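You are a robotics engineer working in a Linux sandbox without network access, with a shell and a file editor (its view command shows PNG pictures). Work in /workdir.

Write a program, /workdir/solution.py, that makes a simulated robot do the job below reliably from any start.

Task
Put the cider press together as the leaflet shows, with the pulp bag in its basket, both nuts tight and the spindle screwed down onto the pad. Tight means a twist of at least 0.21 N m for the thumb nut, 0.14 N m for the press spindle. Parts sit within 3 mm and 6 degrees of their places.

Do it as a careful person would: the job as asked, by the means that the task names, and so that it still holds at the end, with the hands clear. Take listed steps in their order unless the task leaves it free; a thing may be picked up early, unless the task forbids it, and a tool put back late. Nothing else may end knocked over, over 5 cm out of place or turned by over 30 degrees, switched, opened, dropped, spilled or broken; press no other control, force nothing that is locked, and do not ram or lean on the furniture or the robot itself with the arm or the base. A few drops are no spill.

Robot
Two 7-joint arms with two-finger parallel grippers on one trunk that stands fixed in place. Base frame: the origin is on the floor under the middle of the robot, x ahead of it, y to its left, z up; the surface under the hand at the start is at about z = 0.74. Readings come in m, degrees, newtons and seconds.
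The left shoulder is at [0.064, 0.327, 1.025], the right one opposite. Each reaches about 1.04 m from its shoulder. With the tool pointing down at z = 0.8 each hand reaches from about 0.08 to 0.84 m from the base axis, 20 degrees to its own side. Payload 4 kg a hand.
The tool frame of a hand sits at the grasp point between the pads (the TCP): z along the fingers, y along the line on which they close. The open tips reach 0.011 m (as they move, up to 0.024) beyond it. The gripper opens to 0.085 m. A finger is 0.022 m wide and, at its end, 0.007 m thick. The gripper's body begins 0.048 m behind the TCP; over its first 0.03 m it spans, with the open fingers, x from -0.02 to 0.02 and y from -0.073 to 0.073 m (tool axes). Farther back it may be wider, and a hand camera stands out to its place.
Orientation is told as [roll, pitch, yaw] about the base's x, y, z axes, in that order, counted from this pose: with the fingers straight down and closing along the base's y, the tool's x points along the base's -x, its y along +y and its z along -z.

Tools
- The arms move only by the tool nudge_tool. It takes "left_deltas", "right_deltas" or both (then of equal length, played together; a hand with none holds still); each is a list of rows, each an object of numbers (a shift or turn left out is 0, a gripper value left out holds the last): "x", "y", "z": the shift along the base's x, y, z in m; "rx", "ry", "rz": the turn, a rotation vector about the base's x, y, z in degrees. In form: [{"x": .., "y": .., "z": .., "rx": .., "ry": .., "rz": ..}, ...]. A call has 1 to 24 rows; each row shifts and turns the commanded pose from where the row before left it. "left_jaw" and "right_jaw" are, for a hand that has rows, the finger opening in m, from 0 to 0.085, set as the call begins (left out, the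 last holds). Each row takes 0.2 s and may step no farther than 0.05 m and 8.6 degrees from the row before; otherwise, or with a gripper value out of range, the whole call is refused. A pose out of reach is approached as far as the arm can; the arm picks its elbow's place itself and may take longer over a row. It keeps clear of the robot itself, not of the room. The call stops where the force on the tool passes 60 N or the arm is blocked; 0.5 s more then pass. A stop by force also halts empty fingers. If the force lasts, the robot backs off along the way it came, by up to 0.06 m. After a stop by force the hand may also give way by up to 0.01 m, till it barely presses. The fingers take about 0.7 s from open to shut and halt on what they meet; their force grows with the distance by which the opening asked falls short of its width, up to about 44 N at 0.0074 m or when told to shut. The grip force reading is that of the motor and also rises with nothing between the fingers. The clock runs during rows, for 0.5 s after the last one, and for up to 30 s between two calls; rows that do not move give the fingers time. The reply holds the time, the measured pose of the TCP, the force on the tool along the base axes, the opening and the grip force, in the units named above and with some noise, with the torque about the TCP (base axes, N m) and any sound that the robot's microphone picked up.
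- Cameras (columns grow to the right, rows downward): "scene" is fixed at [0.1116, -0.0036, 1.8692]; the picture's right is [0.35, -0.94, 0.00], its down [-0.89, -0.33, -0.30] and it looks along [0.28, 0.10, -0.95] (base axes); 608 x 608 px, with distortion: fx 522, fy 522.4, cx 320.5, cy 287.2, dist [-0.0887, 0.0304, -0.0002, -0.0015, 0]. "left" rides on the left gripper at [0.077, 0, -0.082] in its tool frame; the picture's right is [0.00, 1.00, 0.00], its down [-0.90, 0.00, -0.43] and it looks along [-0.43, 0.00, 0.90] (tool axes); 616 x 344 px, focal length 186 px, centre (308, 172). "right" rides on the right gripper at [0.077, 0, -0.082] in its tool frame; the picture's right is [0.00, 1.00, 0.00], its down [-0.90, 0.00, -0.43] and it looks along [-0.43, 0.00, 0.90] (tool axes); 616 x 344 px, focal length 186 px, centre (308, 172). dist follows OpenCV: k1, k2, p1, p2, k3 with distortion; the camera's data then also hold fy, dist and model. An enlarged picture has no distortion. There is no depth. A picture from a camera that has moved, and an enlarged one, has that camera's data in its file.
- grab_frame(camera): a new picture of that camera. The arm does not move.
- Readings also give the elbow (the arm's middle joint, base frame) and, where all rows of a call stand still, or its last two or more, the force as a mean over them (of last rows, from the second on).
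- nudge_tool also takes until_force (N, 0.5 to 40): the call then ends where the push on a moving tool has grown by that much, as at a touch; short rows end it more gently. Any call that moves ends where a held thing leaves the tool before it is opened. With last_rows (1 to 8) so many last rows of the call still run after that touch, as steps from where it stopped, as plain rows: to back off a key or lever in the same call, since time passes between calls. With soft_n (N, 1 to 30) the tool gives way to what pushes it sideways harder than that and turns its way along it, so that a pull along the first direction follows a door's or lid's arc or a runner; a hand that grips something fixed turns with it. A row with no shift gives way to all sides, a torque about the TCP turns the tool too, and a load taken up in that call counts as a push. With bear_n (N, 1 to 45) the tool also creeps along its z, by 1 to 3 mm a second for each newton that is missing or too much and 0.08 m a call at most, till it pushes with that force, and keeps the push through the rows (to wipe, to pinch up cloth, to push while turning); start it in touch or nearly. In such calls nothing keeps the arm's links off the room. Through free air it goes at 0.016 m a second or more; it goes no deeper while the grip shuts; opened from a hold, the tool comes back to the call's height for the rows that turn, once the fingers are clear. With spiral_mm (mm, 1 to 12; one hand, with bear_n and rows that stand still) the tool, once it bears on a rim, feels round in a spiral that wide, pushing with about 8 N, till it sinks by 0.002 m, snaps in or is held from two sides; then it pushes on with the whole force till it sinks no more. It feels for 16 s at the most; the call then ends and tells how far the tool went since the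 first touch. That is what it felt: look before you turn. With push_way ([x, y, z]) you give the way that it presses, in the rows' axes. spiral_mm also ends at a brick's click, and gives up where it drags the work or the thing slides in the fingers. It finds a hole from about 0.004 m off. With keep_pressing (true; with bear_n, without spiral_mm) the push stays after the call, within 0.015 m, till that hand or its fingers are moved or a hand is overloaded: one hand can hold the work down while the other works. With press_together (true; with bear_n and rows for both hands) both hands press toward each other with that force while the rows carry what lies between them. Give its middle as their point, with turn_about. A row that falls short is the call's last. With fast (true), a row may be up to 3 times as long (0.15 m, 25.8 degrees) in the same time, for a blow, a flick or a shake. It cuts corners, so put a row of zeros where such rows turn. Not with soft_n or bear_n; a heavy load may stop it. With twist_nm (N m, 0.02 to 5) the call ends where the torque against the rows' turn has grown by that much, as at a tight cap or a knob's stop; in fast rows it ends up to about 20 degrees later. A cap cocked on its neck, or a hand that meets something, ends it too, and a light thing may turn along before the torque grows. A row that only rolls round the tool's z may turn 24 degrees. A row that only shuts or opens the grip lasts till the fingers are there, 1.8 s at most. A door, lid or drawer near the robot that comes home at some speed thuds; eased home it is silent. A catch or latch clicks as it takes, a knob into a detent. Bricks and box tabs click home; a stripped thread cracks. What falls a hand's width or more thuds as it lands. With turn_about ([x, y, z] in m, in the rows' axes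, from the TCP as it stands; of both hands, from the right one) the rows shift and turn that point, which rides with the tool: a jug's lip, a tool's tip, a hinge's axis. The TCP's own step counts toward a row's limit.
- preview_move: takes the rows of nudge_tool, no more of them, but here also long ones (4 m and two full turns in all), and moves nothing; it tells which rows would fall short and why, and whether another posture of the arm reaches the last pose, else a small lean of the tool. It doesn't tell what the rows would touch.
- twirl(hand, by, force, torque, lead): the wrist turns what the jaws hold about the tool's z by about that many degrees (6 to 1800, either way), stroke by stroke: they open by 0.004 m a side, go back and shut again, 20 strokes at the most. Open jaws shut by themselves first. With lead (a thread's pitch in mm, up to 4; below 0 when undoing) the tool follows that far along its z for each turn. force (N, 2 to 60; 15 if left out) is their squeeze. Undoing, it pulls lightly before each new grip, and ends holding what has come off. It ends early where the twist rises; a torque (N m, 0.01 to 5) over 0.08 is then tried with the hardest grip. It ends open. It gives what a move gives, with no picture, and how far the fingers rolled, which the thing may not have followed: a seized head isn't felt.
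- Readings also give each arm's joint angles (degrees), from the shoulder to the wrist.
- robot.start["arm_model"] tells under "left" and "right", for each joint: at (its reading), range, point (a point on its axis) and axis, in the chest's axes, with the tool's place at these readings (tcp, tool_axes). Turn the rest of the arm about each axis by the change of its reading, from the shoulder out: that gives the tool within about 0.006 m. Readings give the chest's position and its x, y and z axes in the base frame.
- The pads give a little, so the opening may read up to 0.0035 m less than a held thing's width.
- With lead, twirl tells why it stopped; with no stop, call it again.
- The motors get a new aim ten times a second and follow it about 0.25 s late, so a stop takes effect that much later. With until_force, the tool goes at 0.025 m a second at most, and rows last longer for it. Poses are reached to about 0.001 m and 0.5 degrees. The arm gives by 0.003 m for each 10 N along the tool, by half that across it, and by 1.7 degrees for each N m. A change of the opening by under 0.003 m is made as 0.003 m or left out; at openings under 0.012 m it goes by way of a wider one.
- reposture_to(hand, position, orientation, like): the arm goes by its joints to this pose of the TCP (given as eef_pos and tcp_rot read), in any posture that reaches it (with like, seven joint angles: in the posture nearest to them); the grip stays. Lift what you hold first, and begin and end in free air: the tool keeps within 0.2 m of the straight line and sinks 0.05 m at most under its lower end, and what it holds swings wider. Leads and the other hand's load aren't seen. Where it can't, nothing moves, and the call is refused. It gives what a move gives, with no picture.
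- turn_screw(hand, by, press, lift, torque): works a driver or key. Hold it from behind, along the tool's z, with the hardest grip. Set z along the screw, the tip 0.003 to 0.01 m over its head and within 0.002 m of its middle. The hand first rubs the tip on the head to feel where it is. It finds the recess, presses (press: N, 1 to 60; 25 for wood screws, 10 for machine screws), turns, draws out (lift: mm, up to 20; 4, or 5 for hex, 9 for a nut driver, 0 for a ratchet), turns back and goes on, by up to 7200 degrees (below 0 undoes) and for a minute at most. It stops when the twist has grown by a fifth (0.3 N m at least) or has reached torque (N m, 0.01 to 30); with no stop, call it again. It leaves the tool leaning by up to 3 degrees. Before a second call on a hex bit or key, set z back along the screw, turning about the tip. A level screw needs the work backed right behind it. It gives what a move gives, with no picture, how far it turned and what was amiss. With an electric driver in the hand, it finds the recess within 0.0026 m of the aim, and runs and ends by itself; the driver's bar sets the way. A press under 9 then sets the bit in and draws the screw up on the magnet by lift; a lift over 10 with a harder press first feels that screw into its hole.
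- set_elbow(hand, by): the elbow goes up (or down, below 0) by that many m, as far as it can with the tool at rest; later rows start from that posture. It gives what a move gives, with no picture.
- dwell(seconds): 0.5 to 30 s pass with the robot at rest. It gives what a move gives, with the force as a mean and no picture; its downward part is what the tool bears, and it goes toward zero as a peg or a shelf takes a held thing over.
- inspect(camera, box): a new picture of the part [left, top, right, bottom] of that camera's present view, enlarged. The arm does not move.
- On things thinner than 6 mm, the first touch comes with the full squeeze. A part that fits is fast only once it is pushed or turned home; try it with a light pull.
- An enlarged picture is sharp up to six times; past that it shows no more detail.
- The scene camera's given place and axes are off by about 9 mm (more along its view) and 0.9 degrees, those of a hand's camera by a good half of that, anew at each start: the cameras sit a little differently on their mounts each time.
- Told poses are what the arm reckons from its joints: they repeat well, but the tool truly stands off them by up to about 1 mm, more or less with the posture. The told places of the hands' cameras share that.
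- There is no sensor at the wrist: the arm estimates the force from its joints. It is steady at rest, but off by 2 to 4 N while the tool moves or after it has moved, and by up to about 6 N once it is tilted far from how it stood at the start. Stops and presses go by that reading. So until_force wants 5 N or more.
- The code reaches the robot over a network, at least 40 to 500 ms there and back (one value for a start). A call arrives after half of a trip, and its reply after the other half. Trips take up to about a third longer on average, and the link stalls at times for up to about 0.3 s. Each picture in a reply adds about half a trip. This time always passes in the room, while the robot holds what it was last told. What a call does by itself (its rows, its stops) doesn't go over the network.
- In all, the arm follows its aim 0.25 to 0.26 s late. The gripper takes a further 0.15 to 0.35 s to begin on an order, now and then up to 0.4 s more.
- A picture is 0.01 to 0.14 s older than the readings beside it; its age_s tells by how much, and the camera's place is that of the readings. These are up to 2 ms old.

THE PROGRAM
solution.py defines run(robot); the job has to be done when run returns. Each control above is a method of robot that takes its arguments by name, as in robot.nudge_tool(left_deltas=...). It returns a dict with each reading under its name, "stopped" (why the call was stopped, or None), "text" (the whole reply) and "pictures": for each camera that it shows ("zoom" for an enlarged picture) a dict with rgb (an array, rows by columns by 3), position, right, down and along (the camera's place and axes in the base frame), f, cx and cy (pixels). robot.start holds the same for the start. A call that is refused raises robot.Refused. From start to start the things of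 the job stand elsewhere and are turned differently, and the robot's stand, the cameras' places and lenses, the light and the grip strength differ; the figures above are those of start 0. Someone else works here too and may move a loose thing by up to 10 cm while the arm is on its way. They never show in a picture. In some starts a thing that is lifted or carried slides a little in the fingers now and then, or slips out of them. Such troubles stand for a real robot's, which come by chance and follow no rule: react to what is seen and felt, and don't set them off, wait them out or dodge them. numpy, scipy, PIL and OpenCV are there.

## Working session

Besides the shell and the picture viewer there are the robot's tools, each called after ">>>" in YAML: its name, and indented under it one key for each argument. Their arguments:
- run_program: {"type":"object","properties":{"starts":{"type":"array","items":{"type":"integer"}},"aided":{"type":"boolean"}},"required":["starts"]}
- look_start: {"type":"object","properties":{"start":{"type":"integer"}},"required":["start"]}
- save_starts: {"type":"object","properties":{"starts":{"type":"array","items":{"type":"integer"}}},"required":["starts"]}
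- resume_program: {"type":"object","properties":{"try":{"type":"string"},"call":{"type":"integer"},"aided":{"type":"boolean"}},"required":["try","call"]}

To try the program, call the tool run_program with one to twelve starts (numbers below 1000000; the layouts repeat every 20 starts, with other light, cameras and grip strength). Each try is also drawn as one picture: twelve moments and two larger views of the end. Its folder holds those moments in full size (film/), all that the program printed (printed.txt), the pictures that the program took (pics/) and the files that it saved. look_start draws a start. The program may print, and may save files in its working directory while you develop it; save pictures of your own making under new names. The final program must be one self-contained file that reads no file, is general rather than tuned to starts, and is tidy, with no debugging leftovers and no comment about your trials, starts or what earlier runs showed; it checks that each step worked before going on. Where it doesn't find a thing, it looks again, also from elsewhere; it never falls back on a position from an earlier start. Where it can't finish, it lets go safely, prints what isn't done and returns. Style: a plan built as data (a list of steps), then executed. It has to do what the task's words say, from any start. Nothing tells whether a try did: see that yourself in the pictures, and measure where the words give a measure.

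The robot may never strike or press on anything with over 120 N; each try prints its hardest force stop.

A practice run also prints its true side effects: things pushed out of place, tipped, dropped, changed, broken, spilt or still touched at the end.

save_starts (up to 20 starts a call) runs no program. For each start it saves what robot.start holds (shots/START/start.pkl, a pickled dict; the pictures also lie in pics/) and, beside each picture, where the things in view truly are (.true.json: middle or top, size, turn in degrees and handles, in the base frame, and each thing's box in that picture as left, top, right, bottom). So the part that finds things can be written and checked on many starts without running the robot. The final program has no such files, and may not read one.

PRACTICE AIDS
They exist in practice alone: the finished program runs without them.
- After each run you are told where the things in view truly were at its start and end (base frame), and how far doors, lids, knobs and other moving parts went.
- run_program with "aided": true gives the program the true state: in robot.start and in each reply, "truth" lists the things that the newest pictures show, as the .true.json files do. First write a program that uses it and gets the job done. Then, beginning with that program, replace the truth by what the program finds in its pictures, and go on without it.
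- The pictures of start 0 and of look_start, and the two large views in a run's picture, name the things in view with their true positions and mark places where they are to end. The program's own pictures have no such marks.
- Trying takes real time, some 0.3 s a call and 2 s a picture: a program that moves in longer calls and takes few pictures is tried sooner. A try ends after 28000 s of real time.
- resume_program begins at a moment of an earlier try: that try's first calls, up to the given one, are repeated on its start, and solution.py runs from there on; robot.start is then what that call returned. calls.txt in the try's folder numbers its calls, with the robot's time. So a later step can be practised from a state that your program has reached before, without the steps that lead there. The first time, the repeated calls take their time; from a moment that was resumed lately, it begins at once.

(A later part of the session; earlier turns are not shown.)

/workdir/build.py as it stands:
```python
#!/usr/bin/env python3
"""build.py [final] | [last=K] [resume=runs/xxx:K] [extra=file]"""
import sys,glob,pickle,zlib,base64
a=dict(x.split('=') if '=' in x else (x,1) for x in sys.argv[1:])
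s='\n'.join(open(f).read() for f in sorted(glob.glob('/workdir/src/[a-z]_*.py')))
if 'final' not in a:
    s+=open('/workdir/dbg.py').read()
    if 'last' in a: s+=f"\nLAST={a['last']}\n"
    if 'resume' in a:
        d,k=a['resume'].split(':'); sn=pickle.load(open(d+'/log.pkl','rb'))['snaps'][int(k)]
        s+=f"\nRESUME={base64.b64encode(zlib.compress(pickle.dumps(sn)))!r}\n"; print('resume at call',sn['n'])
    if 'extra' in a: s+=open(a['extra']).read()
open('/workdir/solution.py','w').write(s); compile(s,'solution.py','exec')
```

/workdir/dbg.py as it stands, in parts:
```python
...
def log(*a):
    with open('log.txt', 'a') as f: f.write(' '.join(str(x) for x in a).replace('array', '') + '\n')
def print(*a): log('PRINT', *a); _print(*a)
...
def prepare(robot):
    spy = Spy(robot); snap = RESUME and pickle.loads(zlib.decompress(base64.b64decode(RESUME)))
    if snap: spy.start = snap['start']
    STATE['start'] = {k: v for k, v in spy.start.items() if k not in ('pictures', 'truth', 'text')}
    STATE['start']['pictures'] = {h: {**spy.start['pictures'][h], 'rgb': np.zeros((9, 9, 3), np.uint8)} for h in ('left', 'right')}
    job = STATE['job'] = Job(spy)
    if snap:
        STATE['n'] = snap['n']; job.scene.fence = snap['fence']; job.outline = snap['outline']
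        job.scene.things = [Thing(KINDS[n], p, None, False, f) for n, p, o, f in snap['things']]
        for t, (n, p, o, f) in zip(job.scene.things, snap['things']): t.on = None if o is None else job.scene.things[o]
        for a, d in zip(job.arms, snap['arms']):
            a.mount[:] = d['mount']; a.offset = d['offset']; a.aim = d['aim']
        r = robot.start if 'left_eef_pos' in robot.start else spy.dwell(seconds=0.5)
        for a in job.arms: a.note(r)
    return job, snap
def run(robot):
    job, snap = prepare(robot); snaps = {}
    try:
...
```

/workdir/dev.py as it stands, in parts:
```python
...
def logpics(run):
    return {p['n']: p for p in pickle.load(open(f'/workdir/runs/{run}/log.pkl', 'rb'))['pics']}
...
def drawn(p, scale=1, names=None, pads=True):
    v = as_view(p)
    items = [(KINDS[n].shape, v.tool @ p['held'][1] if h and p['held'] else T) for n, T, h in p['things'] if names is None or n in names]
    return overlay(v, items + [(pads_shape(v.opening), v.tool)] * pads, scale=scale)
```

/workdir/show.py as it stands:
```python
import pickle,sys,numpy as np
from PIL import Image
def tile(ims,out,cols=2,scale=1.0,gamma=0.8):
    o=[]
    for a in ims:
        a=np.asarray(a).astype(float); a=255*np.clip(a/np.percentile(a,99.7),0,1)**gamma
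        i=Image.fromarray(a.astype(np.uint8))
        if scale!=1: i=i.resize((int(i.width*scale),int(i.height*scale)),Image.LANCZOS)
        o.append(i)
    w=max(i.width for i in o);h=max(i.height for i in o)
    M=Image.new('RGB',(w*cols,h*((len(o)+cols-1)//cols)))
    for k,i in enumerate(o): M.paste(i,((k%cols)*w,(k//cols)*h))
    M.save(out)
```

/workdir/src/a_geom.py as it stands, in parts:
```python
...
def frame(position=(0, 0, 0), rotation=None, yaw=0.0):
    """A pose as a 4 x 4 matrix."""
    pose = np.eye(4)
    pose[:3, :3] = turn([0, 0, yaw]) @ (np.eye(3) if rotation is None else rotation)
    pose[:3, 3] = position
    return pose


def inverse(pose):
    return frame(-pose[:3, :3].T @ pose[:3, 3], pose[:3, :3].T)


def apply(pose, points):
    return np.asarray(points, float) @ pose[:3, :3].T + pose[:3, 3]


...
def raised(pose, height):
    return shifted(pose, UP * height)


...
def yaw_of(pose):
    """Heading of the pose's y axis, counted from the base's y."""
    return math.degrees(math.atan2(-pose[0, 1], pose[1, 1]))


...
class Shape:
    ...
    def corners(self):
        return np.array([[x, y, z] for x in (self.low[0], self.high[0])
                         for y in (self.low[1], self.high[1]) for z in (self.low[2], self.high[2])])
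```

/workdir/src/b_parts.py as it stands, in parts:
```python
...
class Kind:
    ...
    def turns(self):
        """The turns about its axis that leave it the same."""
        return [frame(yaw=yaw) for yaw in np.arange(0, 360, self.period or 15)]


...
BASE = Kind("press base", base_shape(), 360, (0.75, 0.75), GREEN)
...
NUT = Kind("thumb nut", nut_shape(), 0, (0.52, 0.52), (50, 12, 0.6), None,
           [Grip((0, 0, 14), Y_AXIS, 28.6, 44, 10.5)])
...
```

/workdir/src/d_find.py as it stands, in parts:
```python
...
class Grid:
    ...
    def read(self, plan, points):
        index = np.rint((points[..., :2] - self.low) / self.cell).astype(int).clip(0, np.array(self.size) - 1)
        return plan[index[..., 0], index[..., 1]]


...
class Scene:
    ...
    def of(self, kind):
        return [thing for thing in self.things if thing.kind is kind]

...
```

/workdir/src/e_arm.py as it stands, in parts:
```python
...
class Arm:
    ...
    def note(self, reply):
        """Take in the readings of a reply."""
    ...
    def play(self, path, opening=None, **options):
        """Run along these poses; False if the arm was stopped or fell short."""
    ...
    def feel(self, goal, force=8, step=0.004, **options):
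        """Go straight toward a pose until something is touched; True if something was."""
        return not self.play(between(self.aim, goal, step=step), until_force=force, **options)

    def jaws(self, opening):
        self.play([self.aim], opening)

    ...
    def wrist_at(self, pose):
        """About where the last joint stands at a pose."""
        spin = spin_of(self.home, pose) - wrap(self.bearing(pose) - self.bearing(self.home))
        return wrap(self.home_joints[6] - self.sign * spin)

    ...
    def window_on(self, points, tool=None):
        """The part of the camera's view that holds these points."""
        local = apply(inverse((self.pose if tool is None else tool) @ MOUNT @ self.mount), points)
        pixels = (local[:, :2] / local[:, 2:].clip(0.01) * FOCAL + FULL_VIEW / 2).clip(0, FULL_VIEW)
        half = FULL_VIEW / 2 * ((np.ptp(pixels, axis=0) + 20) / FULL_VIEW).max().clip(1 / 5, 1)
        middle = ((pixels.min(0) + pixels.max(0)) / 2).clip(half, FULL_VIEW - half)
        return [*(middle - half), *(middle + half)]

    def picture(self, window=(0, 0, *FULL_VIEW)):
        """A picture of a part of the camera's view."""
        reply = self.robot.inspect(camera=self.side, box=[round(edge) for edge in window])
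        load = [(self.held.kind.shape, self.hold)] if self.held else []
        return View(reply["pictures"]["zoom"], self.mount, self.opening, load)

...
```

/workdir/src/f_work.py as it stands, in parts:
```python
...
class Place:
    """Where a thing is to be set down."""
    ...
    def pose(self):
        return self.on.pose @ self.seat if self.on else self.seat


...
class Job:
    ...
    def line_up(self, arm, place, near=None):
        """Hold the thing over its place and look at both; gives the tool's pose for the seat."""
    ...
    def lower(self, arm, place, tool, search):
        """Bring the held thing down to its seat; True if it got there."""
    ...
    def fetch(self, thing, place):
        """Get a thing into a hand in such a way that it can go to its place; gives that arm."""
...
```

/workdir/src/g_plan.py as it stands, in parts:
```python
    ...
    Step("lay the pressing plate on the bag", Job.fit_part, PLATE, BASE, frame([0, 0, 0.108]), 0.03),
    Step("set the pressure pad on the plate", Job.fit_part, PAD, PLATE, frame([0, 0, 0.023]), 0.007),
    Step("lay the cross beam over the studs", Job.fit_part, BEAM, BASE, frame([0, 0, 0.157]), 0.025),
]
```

```bash
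cd /workdir && grep -v '^#' runs/012_start4/log.txt | grep -v refine | cut -c1-200; grep -n 'STOP' runs/012_start4/log.txt | sed 's/ q=\[[^]]*\]//' | cut -c1-250
cat > tmp/v2.py <<'EOF'
from dev import *
Q=logpics('012_start4'); ns=list(Q); print(ns)
tile([drawn(Q[n]) for n in ns[-6:]],'tmp/o.png',2,1,1)
EOF
./py tmp/v2.py
```

```text
STEP 9 set the top hoop on the staves after call 222
CHOOSE top hoop right [51.7373 21.4303 21.    ] yaw -169 lean 0 final 0.1s
LOCATE top hoop [ 0.4  0.  -0.   0.   0.  -0. ] true-est [-0.7 -1.2 -0.5] yaw 0.1 tilt 0 c [0.388, -0.29, 0.75] 0.2s
HOLD [-0.2 -0.3 -0.9  0.3 -0.3  0.3] true-est [-0.4 -1.3 -1.8] yaw 0.3 tilt 0 c [0.396, -0.048, 0.897]
LOWER True [0.3 0.3 5. ]
CONFIRM top hoop [0.6 0.1 0.  0.  0.  0.4] 0.67 true-est [-0.4 -2.3 -1. ] yaw -0.4 tilt 0 c [0.396, -0.046, 0.864]
STEP 10 put the pulp bag in the basket after call 244
CHOOSE pulp bag left (0, 0, 88) yaw 165 lean 0 final 0.1s
LOCATE pulp bag [ 0.1 -0.3  0.   0.   0.   0. ] true-est [0.1 1.4 0. ] yaw 0.0 tilt 0 c [0.333, 0.401, 0.784] 0.1s
HOLD [ 0.6  0.3  0.6 -0.1  0.4 -0. ] true-est [0.3 0.7 0.2] yaw -0.2 tilt 0 c [0.396, -0.046, 0.931]
LOWER True [-0.2 -0.2 -0.5]
CONFIRM pulp bag [-0.7 -0.   0.   0.   0.   0. ] 0.52 true-est [-0.4 -0.2  0. ] yaw -0.5 tilt 0 c [0.396, -0.046, 0.826]
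STEP 11 lay the pressing plate on the bag after call 266
CHOOSE pressing plate right (0, 0, 30) yaw 165 lean 0 final 0.1s
LOCATE pressing plate [0.5 0.4 0.  0.  0.  0. ] true-est [-0.5 -1.2  0. ] yaw 0.0 tilt 0 c [0.338, -0.518, 0.755] 0.1s
HOLD [ 0.2  0.  -1.4 -0.1  0.5  0. ] true-est [-0.6 -1.6 -1.6] yaw -0.2 tilt 0 c [0.396, -0.049, 0.907]
LOWER True [ 0.7 -0.7  1.4]
CONFIRM pressing plate [-1.1 -0.8  0.   0.   0.   0. ] 0.71 true-est [-0.2 -0.7  0. ] yaw 0.5 tilt 0 c [0.397, -0.047, 0.863]
STEP 12 set the pressure pad on the plate after call 290
CHOOSE pressure pad right (0, 0, 16) yaw -135 lean 0 final 0.1s
LOCATE pressure pad [-0.2  0.1  0.   0.   0.   0. ] true-est [ 0.5 -0.9  0. ] yaw 0.0 tilt 0 c [0.639, -0.162, 0.748] 0.1s
HOLD [ 1.4  0.1 -1.6 -0.1  0.5 -0. ] true-est [-0.8 -1.9 -1.7] yaw 0.4 tilt 0 c [0.396, -0.047, 0.901]
LOWER True [-0.7  0.4  2.6]
CONFIRM pressure pad [-1.2 -0.7  0.   0.   0.   0. ] 0.46 true-est [ 0.1 -0.9  1. ] yaw 0.5 tilt 0 c [0.396, -0.048, 0.88]
STEP 13 lay the cross beam over the studs after call 308
CHOOSE cross beam right (0, 0, 16) yaw -81 lean 0 final 0.1s
LOCATE cross beam [-0.1  0.2  0.   0.   0.   0. ] true-est [-0.7 -0.7  0. ] yaw -0.0 tilt 0 c [0.529, -0.312, 0.748] 0.4s
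HOLD [ 0.4 -0.  -1.4  0.  -0.6 -0. ] true-est [ 0.3 -0.8 -1.6] yaw -0.3 tilt 0 c [0.414, -0.001, 0.944]
LOWER True [0.8 0.2 0.5]
CONFIRM cross beam [ 0.2  0.2  0.   0.   0.  -0.3] 0.88 true-est [ 0.4 -1.2 -1. ] yaw -0.4 tilt 0 c [0.397, -0.046, 0.904]
27:#241 nudge_ r deltas=12r[0.0,0.0,-29.0,0.0,0.0,0.0] until_force=10 t=363.1 p=[448.5 -66.4 893.2] e=[0.1 -0.5 10.7][0.1 0.1 0.2] F=[-1 0 0] Tz=-0.06 w=12.2 STOP=stopped in row 12 (right hand): felt
60:#263 nudge_ l deltas=17r[0.0,0.0,-41.9,0.0,0.0,0.0] until_force=10 t=398.1 p=[396.7 -46.1 878.4] e=[-0.4 -0.2 4.8][-0. 0.1 0.1] F=[-1 1 -3] Tz=0.14 w=20.5 STOP=stopped in row 17 (left hand): felt
94:#287 nudge_ r deltas=17r[0.0,0.0,-41.0,0.0,0.0,0.0] until_force=10 t=432.0 p=[397.4 -45.8 884.9] e=[0.2 -1.2 7.2][-0.1 -0.2 -0.4] F=[0 -1 0] Tz=0.06 w=49.3 STOP=stopped in row 17 (right hand): felt
122:#305 nudge_ r deltas=8r[0.0,0.0,-18.0,0.0,0.0,0.0] until_force=10 t=455.1 p=[395.5 -46.9 902.1] e=[-0.7 0.4 8.6][0.1 -0.2 -0.1] F=[0 -1 0] Tz=-0.03 w=42.9 STOP=stopped in row 8 (right hand): felt
156:#327 nudge_ r deltas=15r[0.0,0.0,-36.0,0.0,0.0,0.0] until_force=10 t=483.4 p=[396.7 -44.8 922.5] e=[0.9 0.3 6.1][0.3 0.5 0.8] F=[0 1 -2] Tz=-0.16 w=33.9 STOP=stopped in row 15 (right hand): felt
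[226, 235, 237, 244, 247, 255, 257, 266, 269, 278, 280, 290, 292, 300, 302, 308, 310, 321, 323, 330]
```

View /workdir/tmp/o.png

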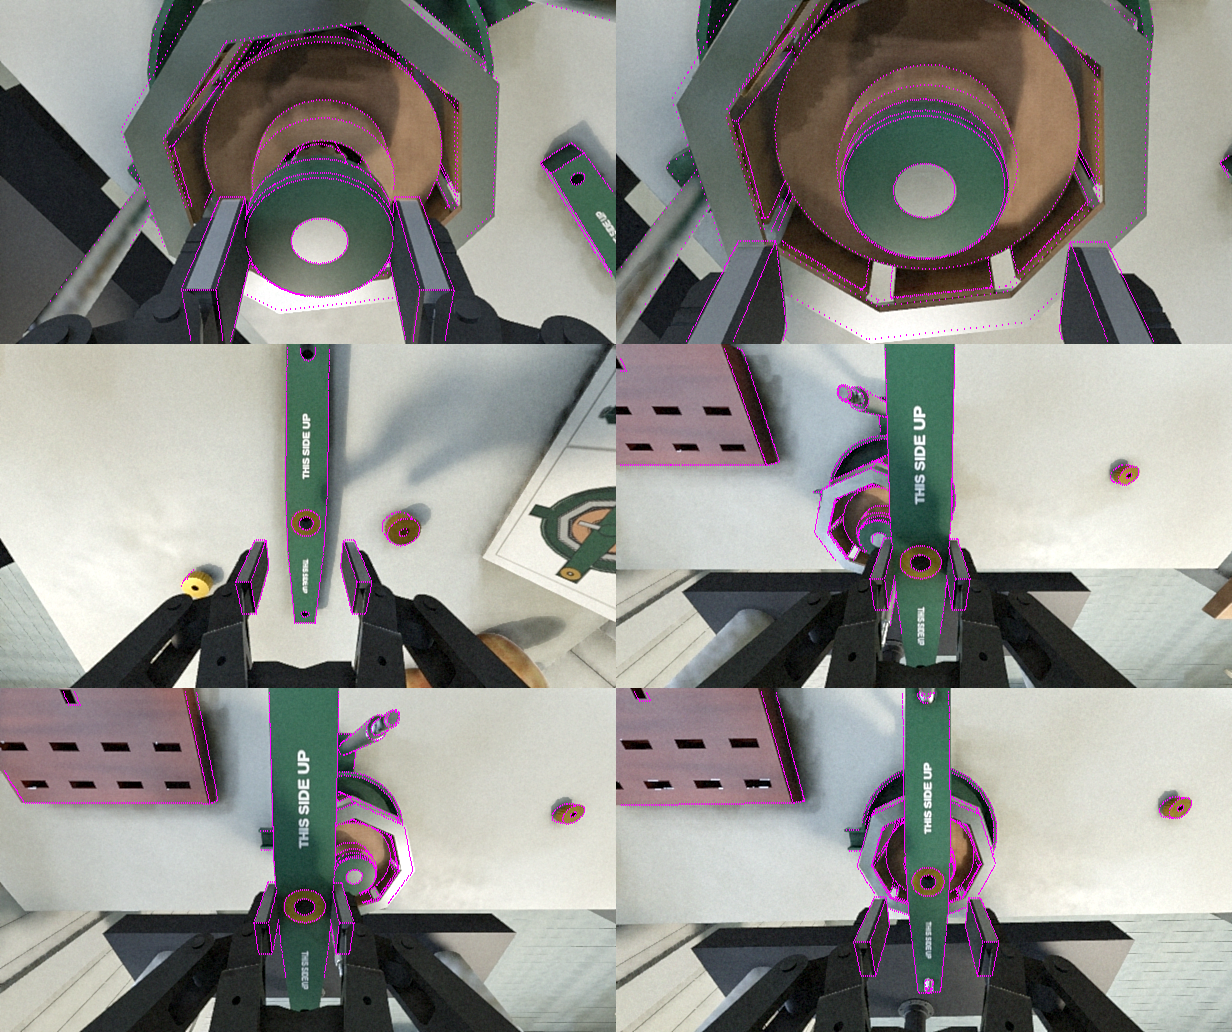

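```bash
cd /workdir && sed -i 's/0.0785\]/0.078]/; s/0, 0.023\]/0, 0.024]/; s/0, 0.157\]/0, 0.156]/' src/g_plan.py
cat > tmp/x1.py <<'EOF'
def extra(job):
    nut = job.scene.of(NUT)[1]
    place = Place(job.scene.of(BASE)[0], frame([-0.1183, 0, 0.172]), 0.010, 8, NUT.turns())
    arm = job.fetch(nut, place)
    tool = job.line_up(arm, place)
    job.lower(arm, place, tool, False)
    log('seat z', tool[2, 3])
    arm.picture(arm.window_on(apply(nut.pose, NUT.shape.corners() * 2)))
    arm.held = None
    R = arm.robot
    for by, lead in ((90, 1.25), (270, 1.25), (360, 1.25), (360, 1.25)):
        r = R.twirl(hand=arm.side, by=by, force=15, torque=0.25, lead=lead)
        arm.note(r); arm.aim = arm.pose
        arm.picture(arm.window_on(apply(nut.pose, NUT.shape.corners() * 2)))
        log([t for t in STATE['truth'] if t['name'] == 'thumb nut'])
EOF
./build.py resume=runs/012_start4:14 extra=tmp/x1.py
```

```text
resume at call 330
```

>>> resume_program:
  try: "runs/012_start4"
  call: 330
  aided: true

```text
start 4: the program ran to its end; ended at 543 s after 28 calls; force stops 0; side effects: none; picture: runs/013_start4/film.png
truly, at the start (base frame, m): press base middle [0.397, -0.035, 0.831], turned 179.0 degrees; pocket ring middle [0.341, 0.22, 0.752], turned -82.0 degrees; stave middle [0.475, 0.375, 0.792], turned -91.0 degrees; stave middle [0.474, 0.309, 0.792], turned -91.0 degrees; stave middle [0.474, 0.243, 0.792], turned -91.0 degrees; stave middle [0.473, 0.177, 0.792], turned -91.0 degrees; stave middle [0.52, 0.375, 0.792], turned -91.0 degrees; stave middle [0.519, 0.309, 0.792], turned -91.0 degrees; stave middle [0.519, 0.243, 0.792], turned -91.0 degrees; stave middle [0.518, 0.177, 0.792], turned -91.0 degrees; top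 hoop middle [0.388, -0.29, 0.75], turned 79.0 degrees; pulp bag middle [0.333, 0.401, 0.784], turned -51.0 degrees; pressing plate middle [0.338, -0.518, 0.755], turned -56.0 degrees; pressure pad middle [0.639, -0.162, 0.748], turned 69.0 degrees; cross beam middle [0.529, -0.312, 0.748], turned -81.0 degrees; thumb nut middle [0.62, -0.306, 0.747], turned -24.0 degrees
truly, at the end (base frame, m): press base middle [0.397, -0.035, 0.831], turned 179.0 degrees; pocket ring middle [0.397, -0.046, 0.788], turned -91.0 degrees; stave middle [0.447, -0.025, 0.826], turned -69.0 degrees; stave middle [0.418, 0.005, 0.826], turned -24.0 degrees; stave middle [0.377, 0.005, 0.826], turned -159.0 degrees; stave middle [0.347, -0.024, 0.826], turned -114.0 degrees; stave middle [0.346, -0.065, 0.826], turned -68.0 degrees; stave middle [0.375, -0.095, 0.826], turned -24.0 degrees; stave middle [0.417, -0.095, 0.826], turned -159.0 degrees; stave middle [0.446, -0.067, 0.826], turned -113.0 degrees; top hoop middle [0.396, -0.046, 0.864], turned 134.0 degrees; pulp bag middle [0.396, -0.046, 0.826], turned -113.0 degrees; pressing plate middle [0.397, -0.047, 0.863], turned 17.0 degrees; pressure pad middle [0.396, -0.048, 0.88], turned 83.0 degrees; cross beam middle [0.397, -0.046, 0.904], turned 178.0 degrees; thumb nut middle [0.525, 0.03, 0.753], turned 15.0 degrees
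```

```bash
cd /workdir && sed 's/ q=\[[^]]*\]//' runs/013_start4/log.txt | cut -c1-520 | tail -28
cat > tmp/v3.py <<'EOF'
from dev import *
import sys
Q=logpics(sys.argv[1]); ns=list(Q); print(ns)
a=sys.argv[2:]
sel=[int(x) for x in a] if a and int(a[0])>0 else ns[int(a[0]) if a else -6:][:6]
tile([drawn(Q[n]) for n in sel],'tmp/o.png',2,1,1)
EOF
./py tmp/v3.py 013_start4
```

```text
#339 nudge_ r deltas=3r[0.0,0.0,30.0,0.0,0.0,0.0] t=498.1 p=[621.1 -305.1 797.6] e=[0.6 0.2 -0.4][0.5 -0.5 -0.3] F=[0 1 -3] Tz=-0.04 w=28.5
#340 nudge_ r deltas=11r[-89.5,263.0,172.9,0.5,-0.3,28.4] t=500.9 p=[531.6 -42.6 970.3] e=[0.7 -0.3 -0.6][0.3 -0.2 -0.2] F=[0 1 0] Tz=0.12 w=28.5
#341 inspec r box=[0, 47, 514, 334]
#342 nudge_ r deltas=1r[-16.2,-5.4,-5.9,0.0,0.0,0.0] t=501.8 p=[515.7 -47.6 965.6] e=[0.9 0.1 0.6][0.4 -0.3 -0.2] F=[0 0 -1] Tz=0.03 w=28.5
#343 inspec r box=[0, 47, 514, 334]
HOLD [-6.1 -0.2  5.1  0.  -8.2  0. ] true-est [3.1 3.2 5. ] yaw 0.3 tilt 0 c [0.515, -0.05, 0.944]
   refine press base [0.3 0.3 0.  0.  0.  0.1] 0.71
#344 nudge_ r deltas=2r[1.4,2.3,0.0,7.0,-4.2,0.1] t=503.0 p=[516.3 -45.8 964.1] e=[0.2 -0.3 -0.9][0.1 -0.2 -0.1] F=[1 -2 -1] Tz=-0.18 w=28.5
#345 nudge_ r deltas=1r[0.0,0.0,-4.3,0.0,-0.0,0.0] until_force=8 t=503.7 p=[516.6 -45.8 959.9] e=[0.5 -0.3 -0.8][0.4 -0.3 -0.2] F=[1 -1 0] Tz=0.01 w=28.5
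#346 nudge_ r deltas=1r[-0.4,0.2,0.6,-0.3,0.3,0.2] t=504.5 p=[516.3 -46.2 960.8] e=[0.6 -1. -0.5][0.4 -0.4 -0.4] F=[1 -1 -1] Tz=-0.13 w=28.5
#347 nudge_ r deltas=1r[-0.1,0.6,-0.1,-0.0,0.1,0.2] t=505.3 p=[515.7 -44.6 960.2] e=[0.1 0.1 -1. ][0.6 0. -0.1] F=[1 -2 -2] Tz=0.13 w=28.5
#348 nudge_ r deltas=1r[0.3,-0.7,0.4,-0.2,-0.3,-0.2] t=506.0 p=[516.4 -46. 961.1] e=[0.5 -0.6 -0.5][0.6 -0.2 -0.4] F=[1 -1 -1] Tz=0.07 w=28.5
#349 nudge_ r deltas=9r[0.0,0.0,-21.0,0.0,0.0,0.0] until_force=10 t=508.6 p=[517.4 -45.2 948.1] e=[1.5 0.2 7.5][0.7 -0.1 -0.4] F=[-1 -1 -1] Tz=-0.03 w=26.9 STOP=stopped in row 9 (right hand): felt
LOWER True [1.3 0.3 2.4]
seat z 0.9457385688310691
#350 inspec r box=[178, 146, 434, 289]
#351 twirl r by=90 force=15 torque=0.25 lead=1.25 t=516.0 p=[517.6 -46.9 949.1] e=[0.2 -1.7 1. ][6.2 10.9 -89. ] F=[2 1 1] Tz=0.15 w=40.6 STOP= fingers rolled: 90.0 | strokes: 2
#352 inspec r box=[187, 138, 441, 280]
[{'name': 'thumb nut', 'centre': [0.52, -0.032, 0.921], 'size': [0.029, 0.029, 0.014], 'yaw': -121.0, 'tilt': 86, 'foot_top_z': [0.906, 0.936]}]
#353 twirl r by=270 force=15 torque=0.25 lead=1.25 t=538.3 p=[521.7 -40.9 953.5] e=[4.1 6. 4.4][-3.4 -5.7 49.7] F=[1 1 -1] Tz=0.06 w=0.0 STOP=the grip shut on nothing heard: thud | fingers rolled: 130.0 | strokes: 2 | stopped: the grip shut on nothing
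#354 inspec r box=[206, 159, 416, 277]
[{'name': 'thumb nut', 'centre': [0.525, 0.03, 0.753], 'size': [0.029, 0.029, 0.014], 'yaw': 15.0, 'tilt': 90, 'foot_top_z': [0.734, 0.772]}]
#355 twirl r by=360 force=15 torque=0.25 lead=1.25 t=540.5 p=[521.8 -40.9 953.5] e=[0.1 0. 0. ][0. 0. 0.] F=[1 1 -1] Tz=0.06 w=0.0 STOP=the jaws are shut, and hold nothing fingers rolled: 0.0 | strokes: 0 | stopped: the jaws are shut, and hold nothing
#356 inspec r box=[206, 159, 416, 277]
[{'name': 'thumb nut', 'centre': [0.525, 0.03, 0.753], 'size': [0.029, 0.029, 0.014], 'yaw': 15.0, 'tilt': 90, 'foot_top_z': [0.734, 0.772]}]
#357 twirl r by=360 force=15 torque=0.25 lead=1.25 t=542.7 p=[521.8 -40.9 953.5] e=[0. 0. 0.][0. 0. 0.] F=[1 1 -1] Tz=0.06 w=0.0 STOP=the jaws are shut, and hold nothing fingers rolled: 0.0 | strokes: 0 | stopped: the jaws are shut, and hold nothing
#358 inspec r box=[206, 159, 416, 277]
[{'name': 'thumb nut', 'centre': [0.525, 0.03, 0.753], 'size': [0.029, 0.029, 0.014], 'yaw': 15.0, 'tilt': 90, 'foot_top_z': [0.734, 0.772]}]
[332, 341, 343, 350, 352, 354, 356, 358]
```

View /workdir/tmp/o.png

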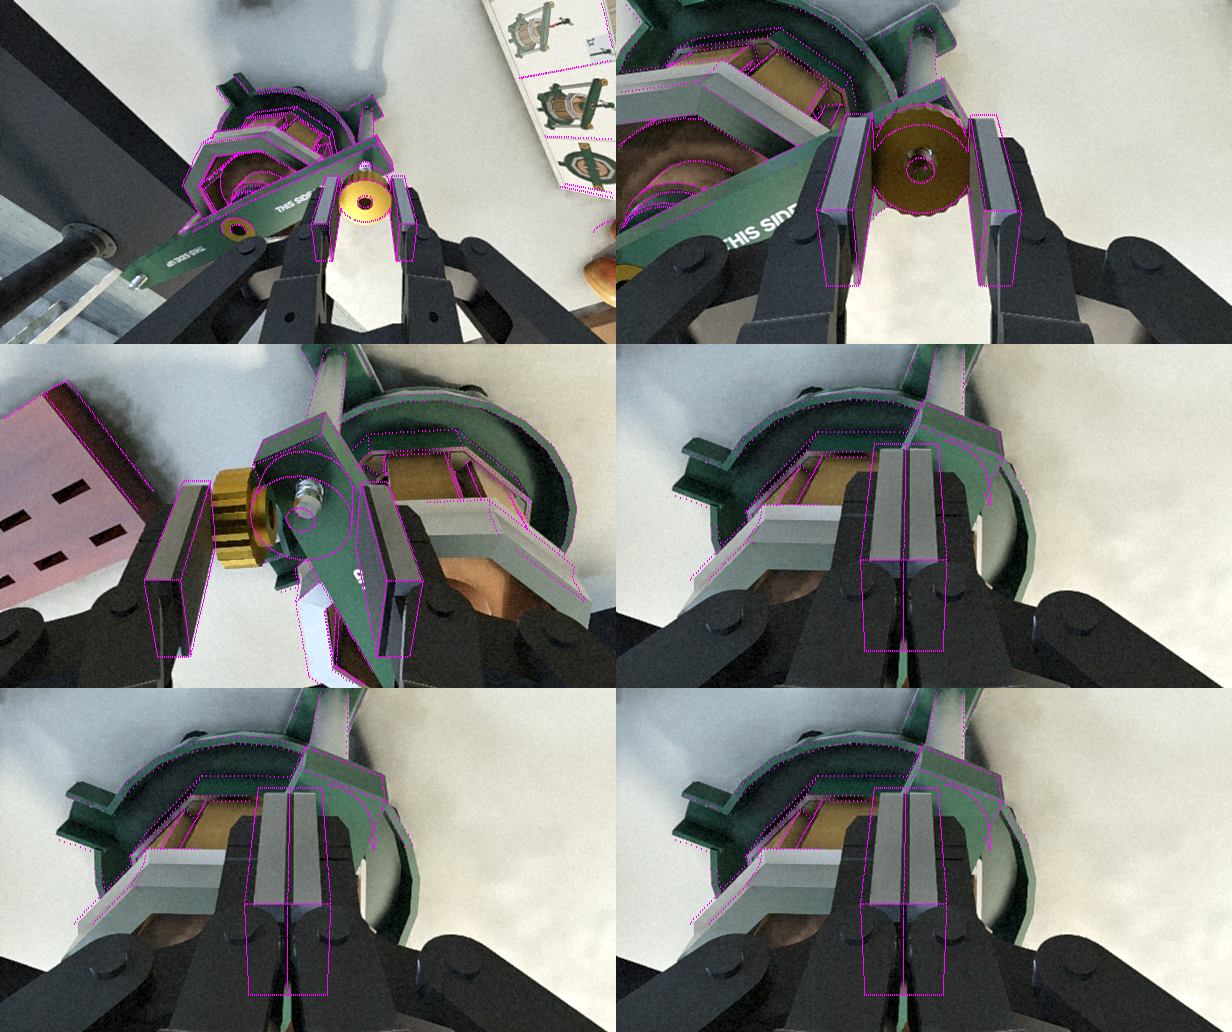

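```bash
cd /workdir && cat > tmp/x1.py <<'EOF'
def nt(): log([(t['centre'], t['yaw'], t['tilt']) for t in STATE['truth'] if t['name'] == 'thumb nut'])
def extra(job):
    nut = job.scene.of(NUT)[1]
    Job.check_hold = lambda *a: None
    place = Place(job.scene.of(BASE)[0], frame([-0.1183, 0, 0.172]), 0.010, 8, NUT.turns())
    arm = job.fetch(nut, place)
    place.turns = [min(NUT.turns(), key=lambda s: abs(arm.wrist_at(place.pose() @ s @ inverse(arm.hold)) + arm.sign * 140))]
    tool = job.line_up(arm, place)
    def pic():
        arm.picture(arm.window_on(apply(nut.pose, NUT.shape.corners() * 2))); nt()
    pic()
    job.lower(arm, place, tool, False)
    log('seat z', tool[2, 3]); pic()
    for k in range(4):
        axis = frame(nut.pose[:3, 3])
        path = [axis @ frame(yaw=-a) @ inverse(axis) @ arm.aim for a in np.arange(1, 10) * 8]
        arm.play(path, bear_n=5); pic()
    arm.aim = arm.pose
    arm.feel(raised(arm.aim, 0.006), force=6, step=0.001); pic()
    arm.held = None
    R = arm.robot
    for by, lead in ((360, 1.25), (360, 1.25), (720, 1.25), (720, 1.25)):
        r = R.twirl(hand=arm.side, by=by, force=15, torque=0.25, lead=lead)
        arm.note(r); arm.aim = arm.pose
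        pic()
EOF
./build.py resume=runs/012_start4:14 extra=tmp/x1.py
```

```text
resume at call 330
```

>>> resume_program:
  try: "runs/012_start4"
  call: 330
  aided: true

```text
start 4: the program ran to its end; ended at 698 s after 38 calls; force stops 0; side effects: none; picture: runs/014_start4/film.png
truly, at the start (base frame, m): press base middle [0.397, -0.035, 0.831], turned 179.0 degrees; pocket ring middle [0.341, 0.22, 0.752], turned -82.0 degrees; stave middle [0.475, 0.375, 0.792], turned -91.0 degrees; stave middle [0.474, 0.309, 0.792], turned -91.0 degrees; stave middle [0.474, 0.243, 0.792], turned -91.0 degrees; stave middle [0.473, 0.177, 0.792], turned -91.0 degrees; stave middle [0.52, 0.375, 0.792], turned -91.0 degrees; stave middle [0.519, 0.309, 0.792], turned -91.0 degrees; stave middle [0.519, 0.243, 0.792], turned -91.0 degrees; stave middle [0.518, 0.177, 0.792], turned -91.0 degrees; top hoop middle [0.388, -0.29, 0.75], turned 79.0 degrees; pulp bag middle [0.333, 0.401, 0.784], turned -51.0 degrees; pressing plate middle [0.338, -0.518, 0.755], turned -56.0 degrees; pressure pad middle [0.639, -0.162, 0.748], turned 69.0 degrees; cross beam middle [0.529, -0.312, 0.748], turned -81.0 degrees; thumb nut middle [0.62, -0.306, 0.747], turned -24.0 degrees
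truly, at the end (base frame, m): press base middle [0.397, -0.035, 0.831], turned 178.0 degrees; pocket ring middle [0.397, -0.046, 0.788], turned -91.0 degrees; stave middle [0.447, -0.026, 0.826], turned -69.0 degrees; stave middle [0.418, 0.004, 0.826], turned -24.0 degrees; stave middle [0.378, 0.004, 0.826], turned -159.0 degrees; stave middle [0.348, -0.024, 0.826], turned -114.0 degrees; stave middle [0.346, -0.065, 0.826], turned -68.0 degrees; stave middle [0.375, -0.095, 0.826], turned -24.0 degrees; stave middle [0.417, -0.096, 0.826], turned -159.0 degrees; stave middle [0.447, -0.067, 0.826], turned -113.0 degrees; top hoop middle [0.397, -0.046, 0.864], turned 134.0 degrees; pulp bag middle [0.397, -0.046, 0.826], turned -113.0 degrees; pressing plate middle [0.397, -0.048, 0.863], turned 17.0 degrees; pressure pad middle [0.396, -0.048, 0.88], turned 83.0 degrees; cross beam middle [0.397, -0.047, 0.904], turned 178.0 degrees; thumb nut middle [0.515, -0.05, 0.919], turned 107.0 degrees
```

```bash
cd /workdir && sed 's/ q=\[[^]]* \([-0-9]*\)\]/ q7=\1/' runs/014_start4/log.txt | grep -v inspec | cut -c1-420 | tail -34; ./py tmp/v3.py 014_start4 -11
```

```text
#336 nudge_ r deltas=1r[-0.2,0.2,0.8,-0.1,0.2,0.2] t=494.6 p=[619.4 -305.6 767.6] e=[-0.3 -0.2 -0.3][0.1 -0.6 -0.6] F=[0 -1 2] Tz=-0.05 w=43.5 q7=23
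#337 nudge_ r deltas=1r[0.4,0.0,-0.4,-0.0,0.2,0.3] t=495.3 p=[620.3 -305.5 766.4] e=[0.1 -0.1 -1. ][0.4 -0.3 -0.4] F=[1 0 1] Tz=0.14 w=43.5 q7=24
#338 nudge_ r deltas=1r[0.0,0.0,0.0,0.0,0.0,0.0] jaw=0.0 t=496.7 p=[620.3 -305.6 766.9] e=[0.1 -0.2 -0.5][0.4 -0.3 -0.4] F=[1 -1 1] Tz=0.08 w=28.5 q7=24
#339 nudge_ r deltas=3r[0.0,0.0,30.0,0.0,0.0,0.0] t=497.9 p=[620.2 -305.1 797.3] e=[0. 0.3 -0.1][0.4 -0.3 -0.4] F=[0 0 -2] Tz=0.19 w=28.5 q7=24
#340 nudge_ r deltas=21r[-118.5,268.9,172.4,0.3,0.2,148.3] t=502.7 p=[502.6 -36. 969.1] e=[1. 0.5 -0.7][0.1 0.5 -0.4] F=[0 0 0] Tz=-0.06 w=28.5 q7=124
#342 nudge_ r deltas=1r[12.8,-11.3,-5.9,0.0,0.0,0.0] t=503.6 p=[515.3 -46.6 962.7] e=[0.9 1.2 -1.2][0.2 0.6 -0.4] F=[0 0 0] Tz=-0.02 w=28.5 q7=126
   refine press base [ 0.3 -0.1  0.   0.   0.  -0.5] 0.78
[([0.515, -0.048, 0.943], 124.0, 1)]
#345 nudge_ r deltas=1r[-0.3,-0.9,0.0,-0.0,0.0,-0.5] t=504.7 p=[514.8 -48. 962.6] e=[0.7 0.7 -1.3][0.1 0.5 -0.4] F=[0 0 0] Tz=-0.06 w=28.5 q7=125
#346 nudge_ r deltas=3r[0.0,0.0,-10.0,0.0,-0.0,-0.0] until_force=8 t=505.9 p=[514.8 -48.2 952.9] e=[0.7 0.5 -1. ][0.1 0.5 -0.4] F=[0 0 -1] Tz=0.12 w=28.5 q7=125
#347 nudge_ r deltas=1r[-0.6,-0.4,0.8,-0.1,-0.4,0.3] t=506.6 p=[514.5 -48. 954.2] e=[1. 1.2 -0.5][0.1 0.4 -0.3] F=[0 -1 -1] Tz=0.04 w=28.5 q7=125
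#348 nudge_ r deltas=1r[-0.3,-0.6,-0.2,0.0,0.0,-0.1] t=507.4 p=[514.4 -49.1 953.7] e=[1.2 0.7 -0.8][0.1 0.4 -0.2] F=[0 0 -1] Tz=0.0 w=28.5 q7=125
#349 nudge_ r deltas=9r[0.0,0.0,-21.0,0.0,0.0,0.0] until_force=10 t=509.4 p=[514. -48.3 946.8] e=[0.8 1.5 13.3][0.2 0.4 -0.3] F=[-1 -1 0] Tz=0.02 w=26.9 q7=124 STOP=stopped in row 7 (right hand): felt
LOWER True [-0.1  0.4  7.9]
seat z 0.9389493557035529
[([0.515, -0.049, 0.926], 110.0, 0)]
#351 nudge_ r deltas=9r[0.2,0.3,0.0,-0.0,-0.0,-72.0] bear_n=5 t=512.0 p=[514.7 -47.8 946.7] e=[0.5 0.2 -0.1][0. 0. 0.2] F=[0 -2 4] Tz=-0.09 w=26.9 q7=62
[([0.515, -0.049, 0.926], 38.0, 0)]
#353 nudge_ r deltas=9r[0.5,0.6,0.0,-0.0,-0.0,-72.0] bear_n=5 t=514.6 p=[515.2 -48.4 946.2] e=[0.5 -1. -0.6][0.2 -0.1 0. ] F=[1 0 5] Tz=-0.01 w=26.9 q7=-2
[([0.515, -0.05, 0.926], -34.0, 0)]
#355 nudge_ r deltas=9r[1.3,-0.5,0.0,0.0,0.0,-72.0] bear_n=5 t=517.2 p=[515.2 -48.8 945.8] e=[-0.8 -0.9 -1. ][-0.1 -0.2 -0.1] F=[-1 1 4] Tz=0.04 w=26.9 q7=-66
[([0.515, -0.049, 0.926], -106.0, 0)]
#357 nudge_ r deltas=9r[0.1,-1.5,0.0,0.0,-0.0,-72.0] bear_n=5 t=519.8 p=[514.5 -49. 945.5] e=[-1.6 0.4 -1.3][-0.1 -0.1 0.1] F=[-2 0 3] Tz=0.13 w=26.9 q7=-129
[([0.515, -0.049, 0.925], -178.0, 0)]
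#359 nudge_ r deltas=7r[0.0,0.0,6.0,0.0,0.0,0.0] until_force=6 t=522.2 p=[514.6 -49. 945.5] e=[0.1 0. -6. ][-0. 0.2 -0. ] F=[-1 -1 -1] Tz=0.11 w=26.9 q7=-129 STOP=stopped in row 7 (right hand): felt
[([0.515, -0.049, 0.925], -178.0, 0)]
#361 twirl r by=360 force=15 torque=0.25 lead=1.25 t=554.0 p=[514.8 -48.7 944.2] e=[0.2 0.3 -1.3][-0.3 0.2 -0.3] F=[-2 -1 0] Tz=0.07 w=40.6 q7=-130 STOP= fingers rolled: 360.0 | strokes: 3
[([0.515, -0.05, 0.924], -178.0, 0)]
#363 twirl r by=360 force=15 torque=0.25 lead=1.25 t=586.3 p=[514.9 -48.6 943.8] e=[0.1 0.1 -0.4][0.2 0.3 -0.3] F=[0 -1 0] Tz=0.02 w=40.6 q7=-130 STOP= fingers rolled: 360.0 | strokes: 3
[([0.515, -0.05, 0.923], -178.0, 0)]
#365 twirl r by=720 force=15 torque=0.25 lead=1.25 t=646.4 p=[515.1 -48.4 942. ] e=[0.2 0.2 -1.8][0.4 0.6 -0.4] F=[2 1 0] Tz=0.1 w=40.6 q7=-130 STOP= fingers rolled: 720.0 | strokes: 5
[([0.515, -0.05, 0.92], -178.0, 0)]
#367 twirl r by=720 force=15 torque=0.25 lead=1.25 t=697.5 p=[515.3 -48.4 940.9] e=[0.2 0. -1.1][1.7 0.1 105.3] F=[3 0 1] Tz=-0.07 w=40.6 q7=-37 STOP=the twist at the wrist rose to the torque asked for fingers rolled: 423.0 | strokes: 5 | stopped: the twist at the wrist rose to the torque asked for
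[([0.515, -0.05, 0.919], 107.0, 0)]
[332, 341, 343, 344, 350, 352, 354, 356, 358, 360, 362, 364, 366, 368]
```

View /workdir/tmp/o.png

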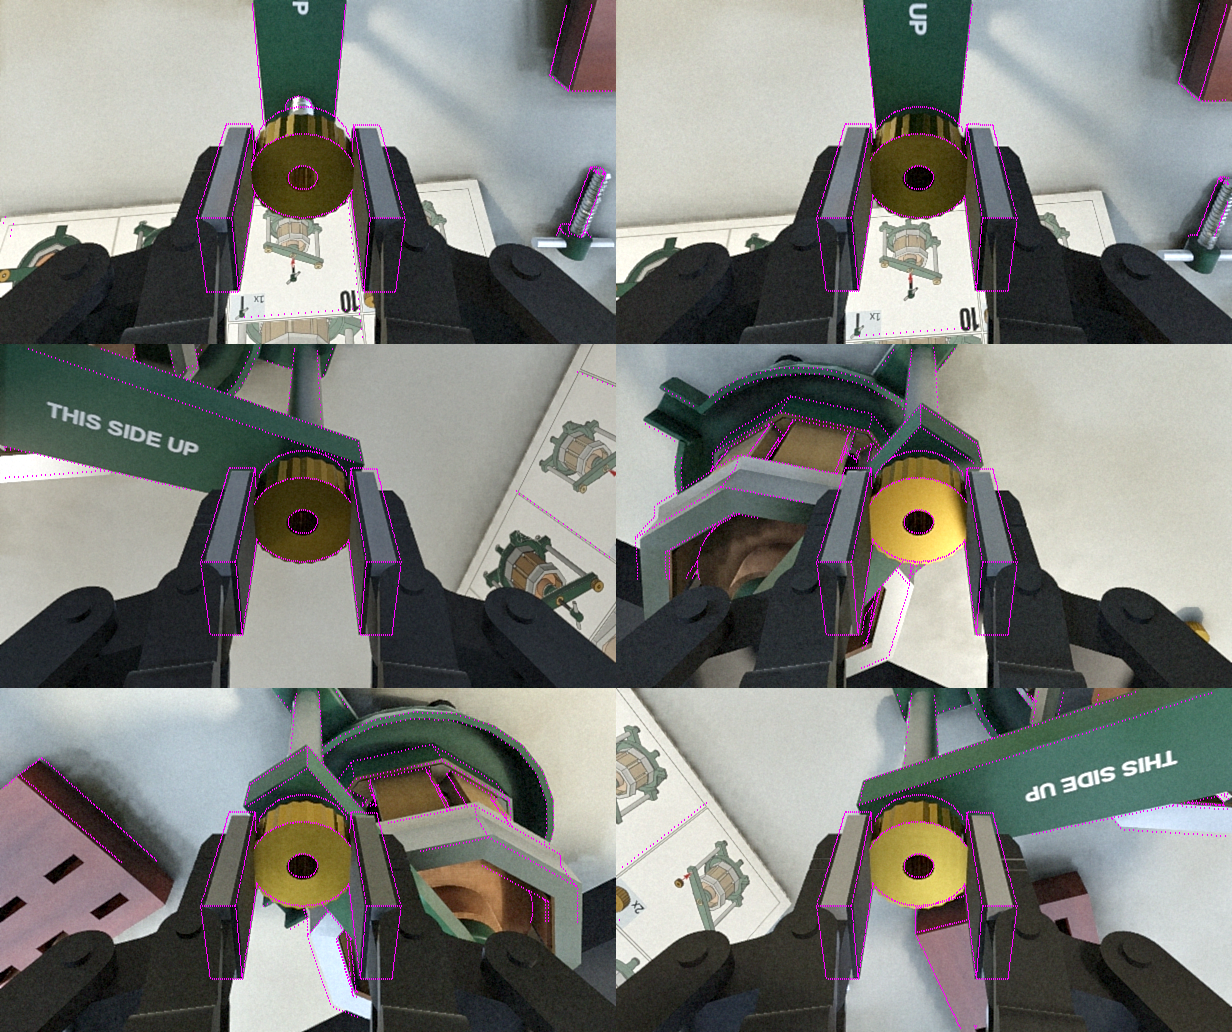

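```bash
cd /workdir && python3 - <<'EOF'
s=open('build.py').read()
s=s.replace("        s+=f\"\\nRESUME","        if 'call' in a: sn['n']=int(a['call']); sn['sync']=True\n        s+=f\"\\nRESUME")
open('build.py','w').write(s)
s=open('dbg.py').read()
s=s.replace("        for a in job.arms: a.note(r)\n","        for a in job.arms:\n            a.note(r)\n            if snap.get('sync'): a.aim = a.pose\n")
open('dbg.py','w').write(s)
EOF
cat > tmp/x2.py <<'EOF'
def nt(): return [(t['centre'], t['yaw'], t['tilt']) for t in STATE['truth'] if t['name'] in ('thumb nut', 'press base')]
def extra(job):
    arm = job.arms[1]; R = arm.robot
    def tz():
        r = R.r.dwell(seconds=2); r2 = R.r.dwell(seconds=1); STATE['n'] += 2
        return r['right_wrist_torque'][2], r2['right_wrist_torque'][2], r['text'].split('chest axes')[-1].split('\n', 1)[1:]
    log('open', tz())
    arm.jaws(0.0); log('shut', tz())
    y0 = yaw_of(arm.pose)
    for k in range(22):
        arm.play([arm.aim @ frame(yaw=2.0 if k < 12 else 4.0)])
        t = tz()
        if k % 2: arm.picture((200, 150, 416, 270))
        log('ANG', round(yaw_of(arm.aim) - y0, 1), round(yaw_of(arm.pose) - y0, 1), t, nt() if k % 2 else '')
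EOF
./build.py resume=runs/012_start4:14 call=368 extra=tmp/x2.py
```

```text
resume at call 368
```

>>> resume_program:
  try: "runs/014_start4"
  call: 368
  aided: true

```text
start 4: the program ran to its end; ended at 819 s after 82 calls; force stops 0; side effects: cp nut is still touched; picture: runs/015_start4/film.png
truly, at the start (base frame, m): press base middle [0.397, -0.035, 0.831], turned 179.0 degrees; pocket ring middle [0.341, 0.22, 0.752], turned -82.0 degrees; stave middle [0.475, 0.375, 0.792], turned -91.0 degrees; stave middle [0.474, 0.309, 0.792], turned -91.0 degrees; stave middle [0.474, 0.243, 0.792], turned -91.0 degrees; stave middle [0.473, 0.177, 0.792], turned -91.0 degrees; stave middle [0.52, 0.375, 0.792], turned -91.0 degrees; stave middle [0.519, 0.309, 0.792], turned -91.0 degrees; stave middle [0.519, 0.243, 0.792], turned -91.0 degrees; stave middle [0.518, 0.177, 0.792], turned -91.0 degrees; top hoop middle [0.388, -0.29, 0.75], turned 79.0 degrees; pulp bag middle [0.333, 0.401, 0.784], turned -51.0 degrees; pressing plate middle [0.338, -0.518, 0.755], turned -56.0 degrees; pressure pad middle [0.639, -0.162, 0.748], turned 69.0 degrees; cross beam middle [0.529, -0.312, 0.748], turned -81.0 degrees; thumb nut middle [0.62, -0.306, 0.747], turned -24.0 degrees
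truly, at the end (base frame, m): press base middle [0.397, -0.035, 0.831], turned 178.0 degrees; pocket ring middle [0.397, -0.046, 0.788], turned -91.0 degrees; stave middle [0.447, -0.026, 0.826], turned -69.0 degrees; stave middle [0.418, 0.004, 0.826], turned -24.0 degrees; stave middle [0.378, 0.004, 0.826], turned -159.0 degrees; stave middle [0.348, -0.024, 0.826], turned -114.0 degrees; stave middle [0.346, -0.065, 0.826], turned -68.0 degrees; stave middle [0.375, -0.095, 0.826], turned -24.0 degrees; stave middle [0.417, -0.096, 0.826], turned -159.0 degrees; stave middle [0.447, -0.067, 0.826], turned -113.0 degrees; top hoop middle [0.397, -0.046, 0.864], turned 134.0 degrees; pulp bag middle [0.397, -0.046, 0.826], turned -113.0 degrees; pressing plate middle [0.397, -0.048, 0.863], turned 17.0 degrees; pressure pad middle [0.396, -0.048, 0.88], turned 83.0 degrees; cross beam middle [0.397, -0.046, 0.904], turned 178.0 degrees; thumb nut middle [0.515, -0.05, 0.919], turned 91.0 degrees
```

```bash
cd /workdir && grep -v '^#.*w=[0-9.]* q=[^S]*$' runs/015_start4/log.txt | grep -v inspec | cut -c1-260; grep '^#.*nudge' runs/015_start4/log.txt | sed 's/.*Tz/Tz/; s/ q=.*//' | tr '\n' ' '
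```

```text
open (-0.07, -0.07, [])
shut (-0.14, -0.14, [])
ANG -2.0 -1.0 (0.16, 0.11, []) 
ANG -4.0 -2.8 (0.14, 0.15, []) [([0.397, -0.035, 0.831], 178.0, 0), ([0.515, -0.05, 0.919], 105.0, 0)]
ANG -6.0 -4.8 (0.27, 0.32, []) 
ANG -8.0 -6.8 (0.36, 0.23, []) [([0.397, -0.035, 0.831], 178.0, 0), ([0.515, -0.05, 0.919], 101.0, 0)]
ANG -10.0 -8.8 (0.23, 0.29, []) 
ANG -12.0 -10.8 (0.13, 0.19, []) [([0.397, -0.035, 0.831], 178.0, 0), ([0.515, -0.05, 0.919], 98.0, 0)]
ANG -14.0 -12.7 (0.22, 0.19, []) 
ANG -16.0 -14.6 (0.18, 0.21, []) [([0.397, -0.035, 0.831], 178.0, 0), ([0.515, -0.05, 0.919], 95.0, 0)]
ANG -18.0 -16.6 (0.31, 0.23, []) 
ANG -20.0 -18.7 (0.16, 0.16, []) [([0.397, -0.035, 0.831], 178.0, 0), ([0.515, -0.05, 0.919], 93.0, 0)]
ANG -22.0 -20.8 (0.2, 0.21, []) 
ANG -24.0 -22.9 (0.13, 0.11, []) [([0.397, -0.035, 0.831], 178.0, 0), ([0.515, -0.05, 0.919], 92.0, 0)]
ANG -28.0 -26.8 (0.21, 0.19, []) 
ANG -32.0 -31.1 (0.04, -0.02, []) [([0.397, -0.035, 0.831], 178.0, 0), ([0.515, -0.05, 0.919], 91.0, 0)]
ANG -36.0 -35.2 (0.15, 0.05, []) 
ANG -40.0 -39.3 (0.08, 0.06, []) [([0.397, -0.035, 0.831], 178.0, 0), ([0.515, -0.05, 0.919], 91.0, 0)]
ANG -44.0 -43.5 (0.09, 0.04, []) 
ANG -48.0 -47.5 (-0.07, -0.13, []) [([0.397, -0.035, 0.831], 178.0, 0), ([0.515, -0.05, 0.919], 91.0, 0)]
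ANG -52.0 -51.6 (-0.25, -0.17, []) 
ANG -56.0 -56.0 (-0.15, -0.24, []) [([0.397, -0.035, 0.831], 178.0, 0), ([0.515, -0.05, 0.919], 92.0, 0)]
ANG -60.0 -59.4 (-0.14, -0.18, []) 
ANG -64.0 -62.7 (0.36, 0.39, []) [([0.397, -0.035, 0.831], 178.0, 0), ([0.515, -0.05, 0.919], 91.0, 0)]
Tz=-0.05 w=26.9 Tz=0.38 w=26.9 Tz=0.42 w=26.9 Tz=0.6 w=26.9 Tz=0.53 w=26.9 Tz=0.55 w=27.2 Tz=0.51 w=27.2 Tz=0.49 w=27.2 Tz=0.5 w=27.2 Tz=0.61 w=27.5 Tz=0.5 w=27.5 Tz=0.49 w=28.2 Tz=0.36 w=28.2 Tz=0.51 w=28.5 Tz=0.32 w=28.8 Tz=0.36 w=28.8 Tz=0.35 w=28.8 Tz=0.23 w=28.8 Tz=0.17 w=28.5 Tz=0.02 w=28.2 Tz=-0.05 w=27.5 Tz=0.12 w=26.9 Tz=0.64 w=27.2 
```

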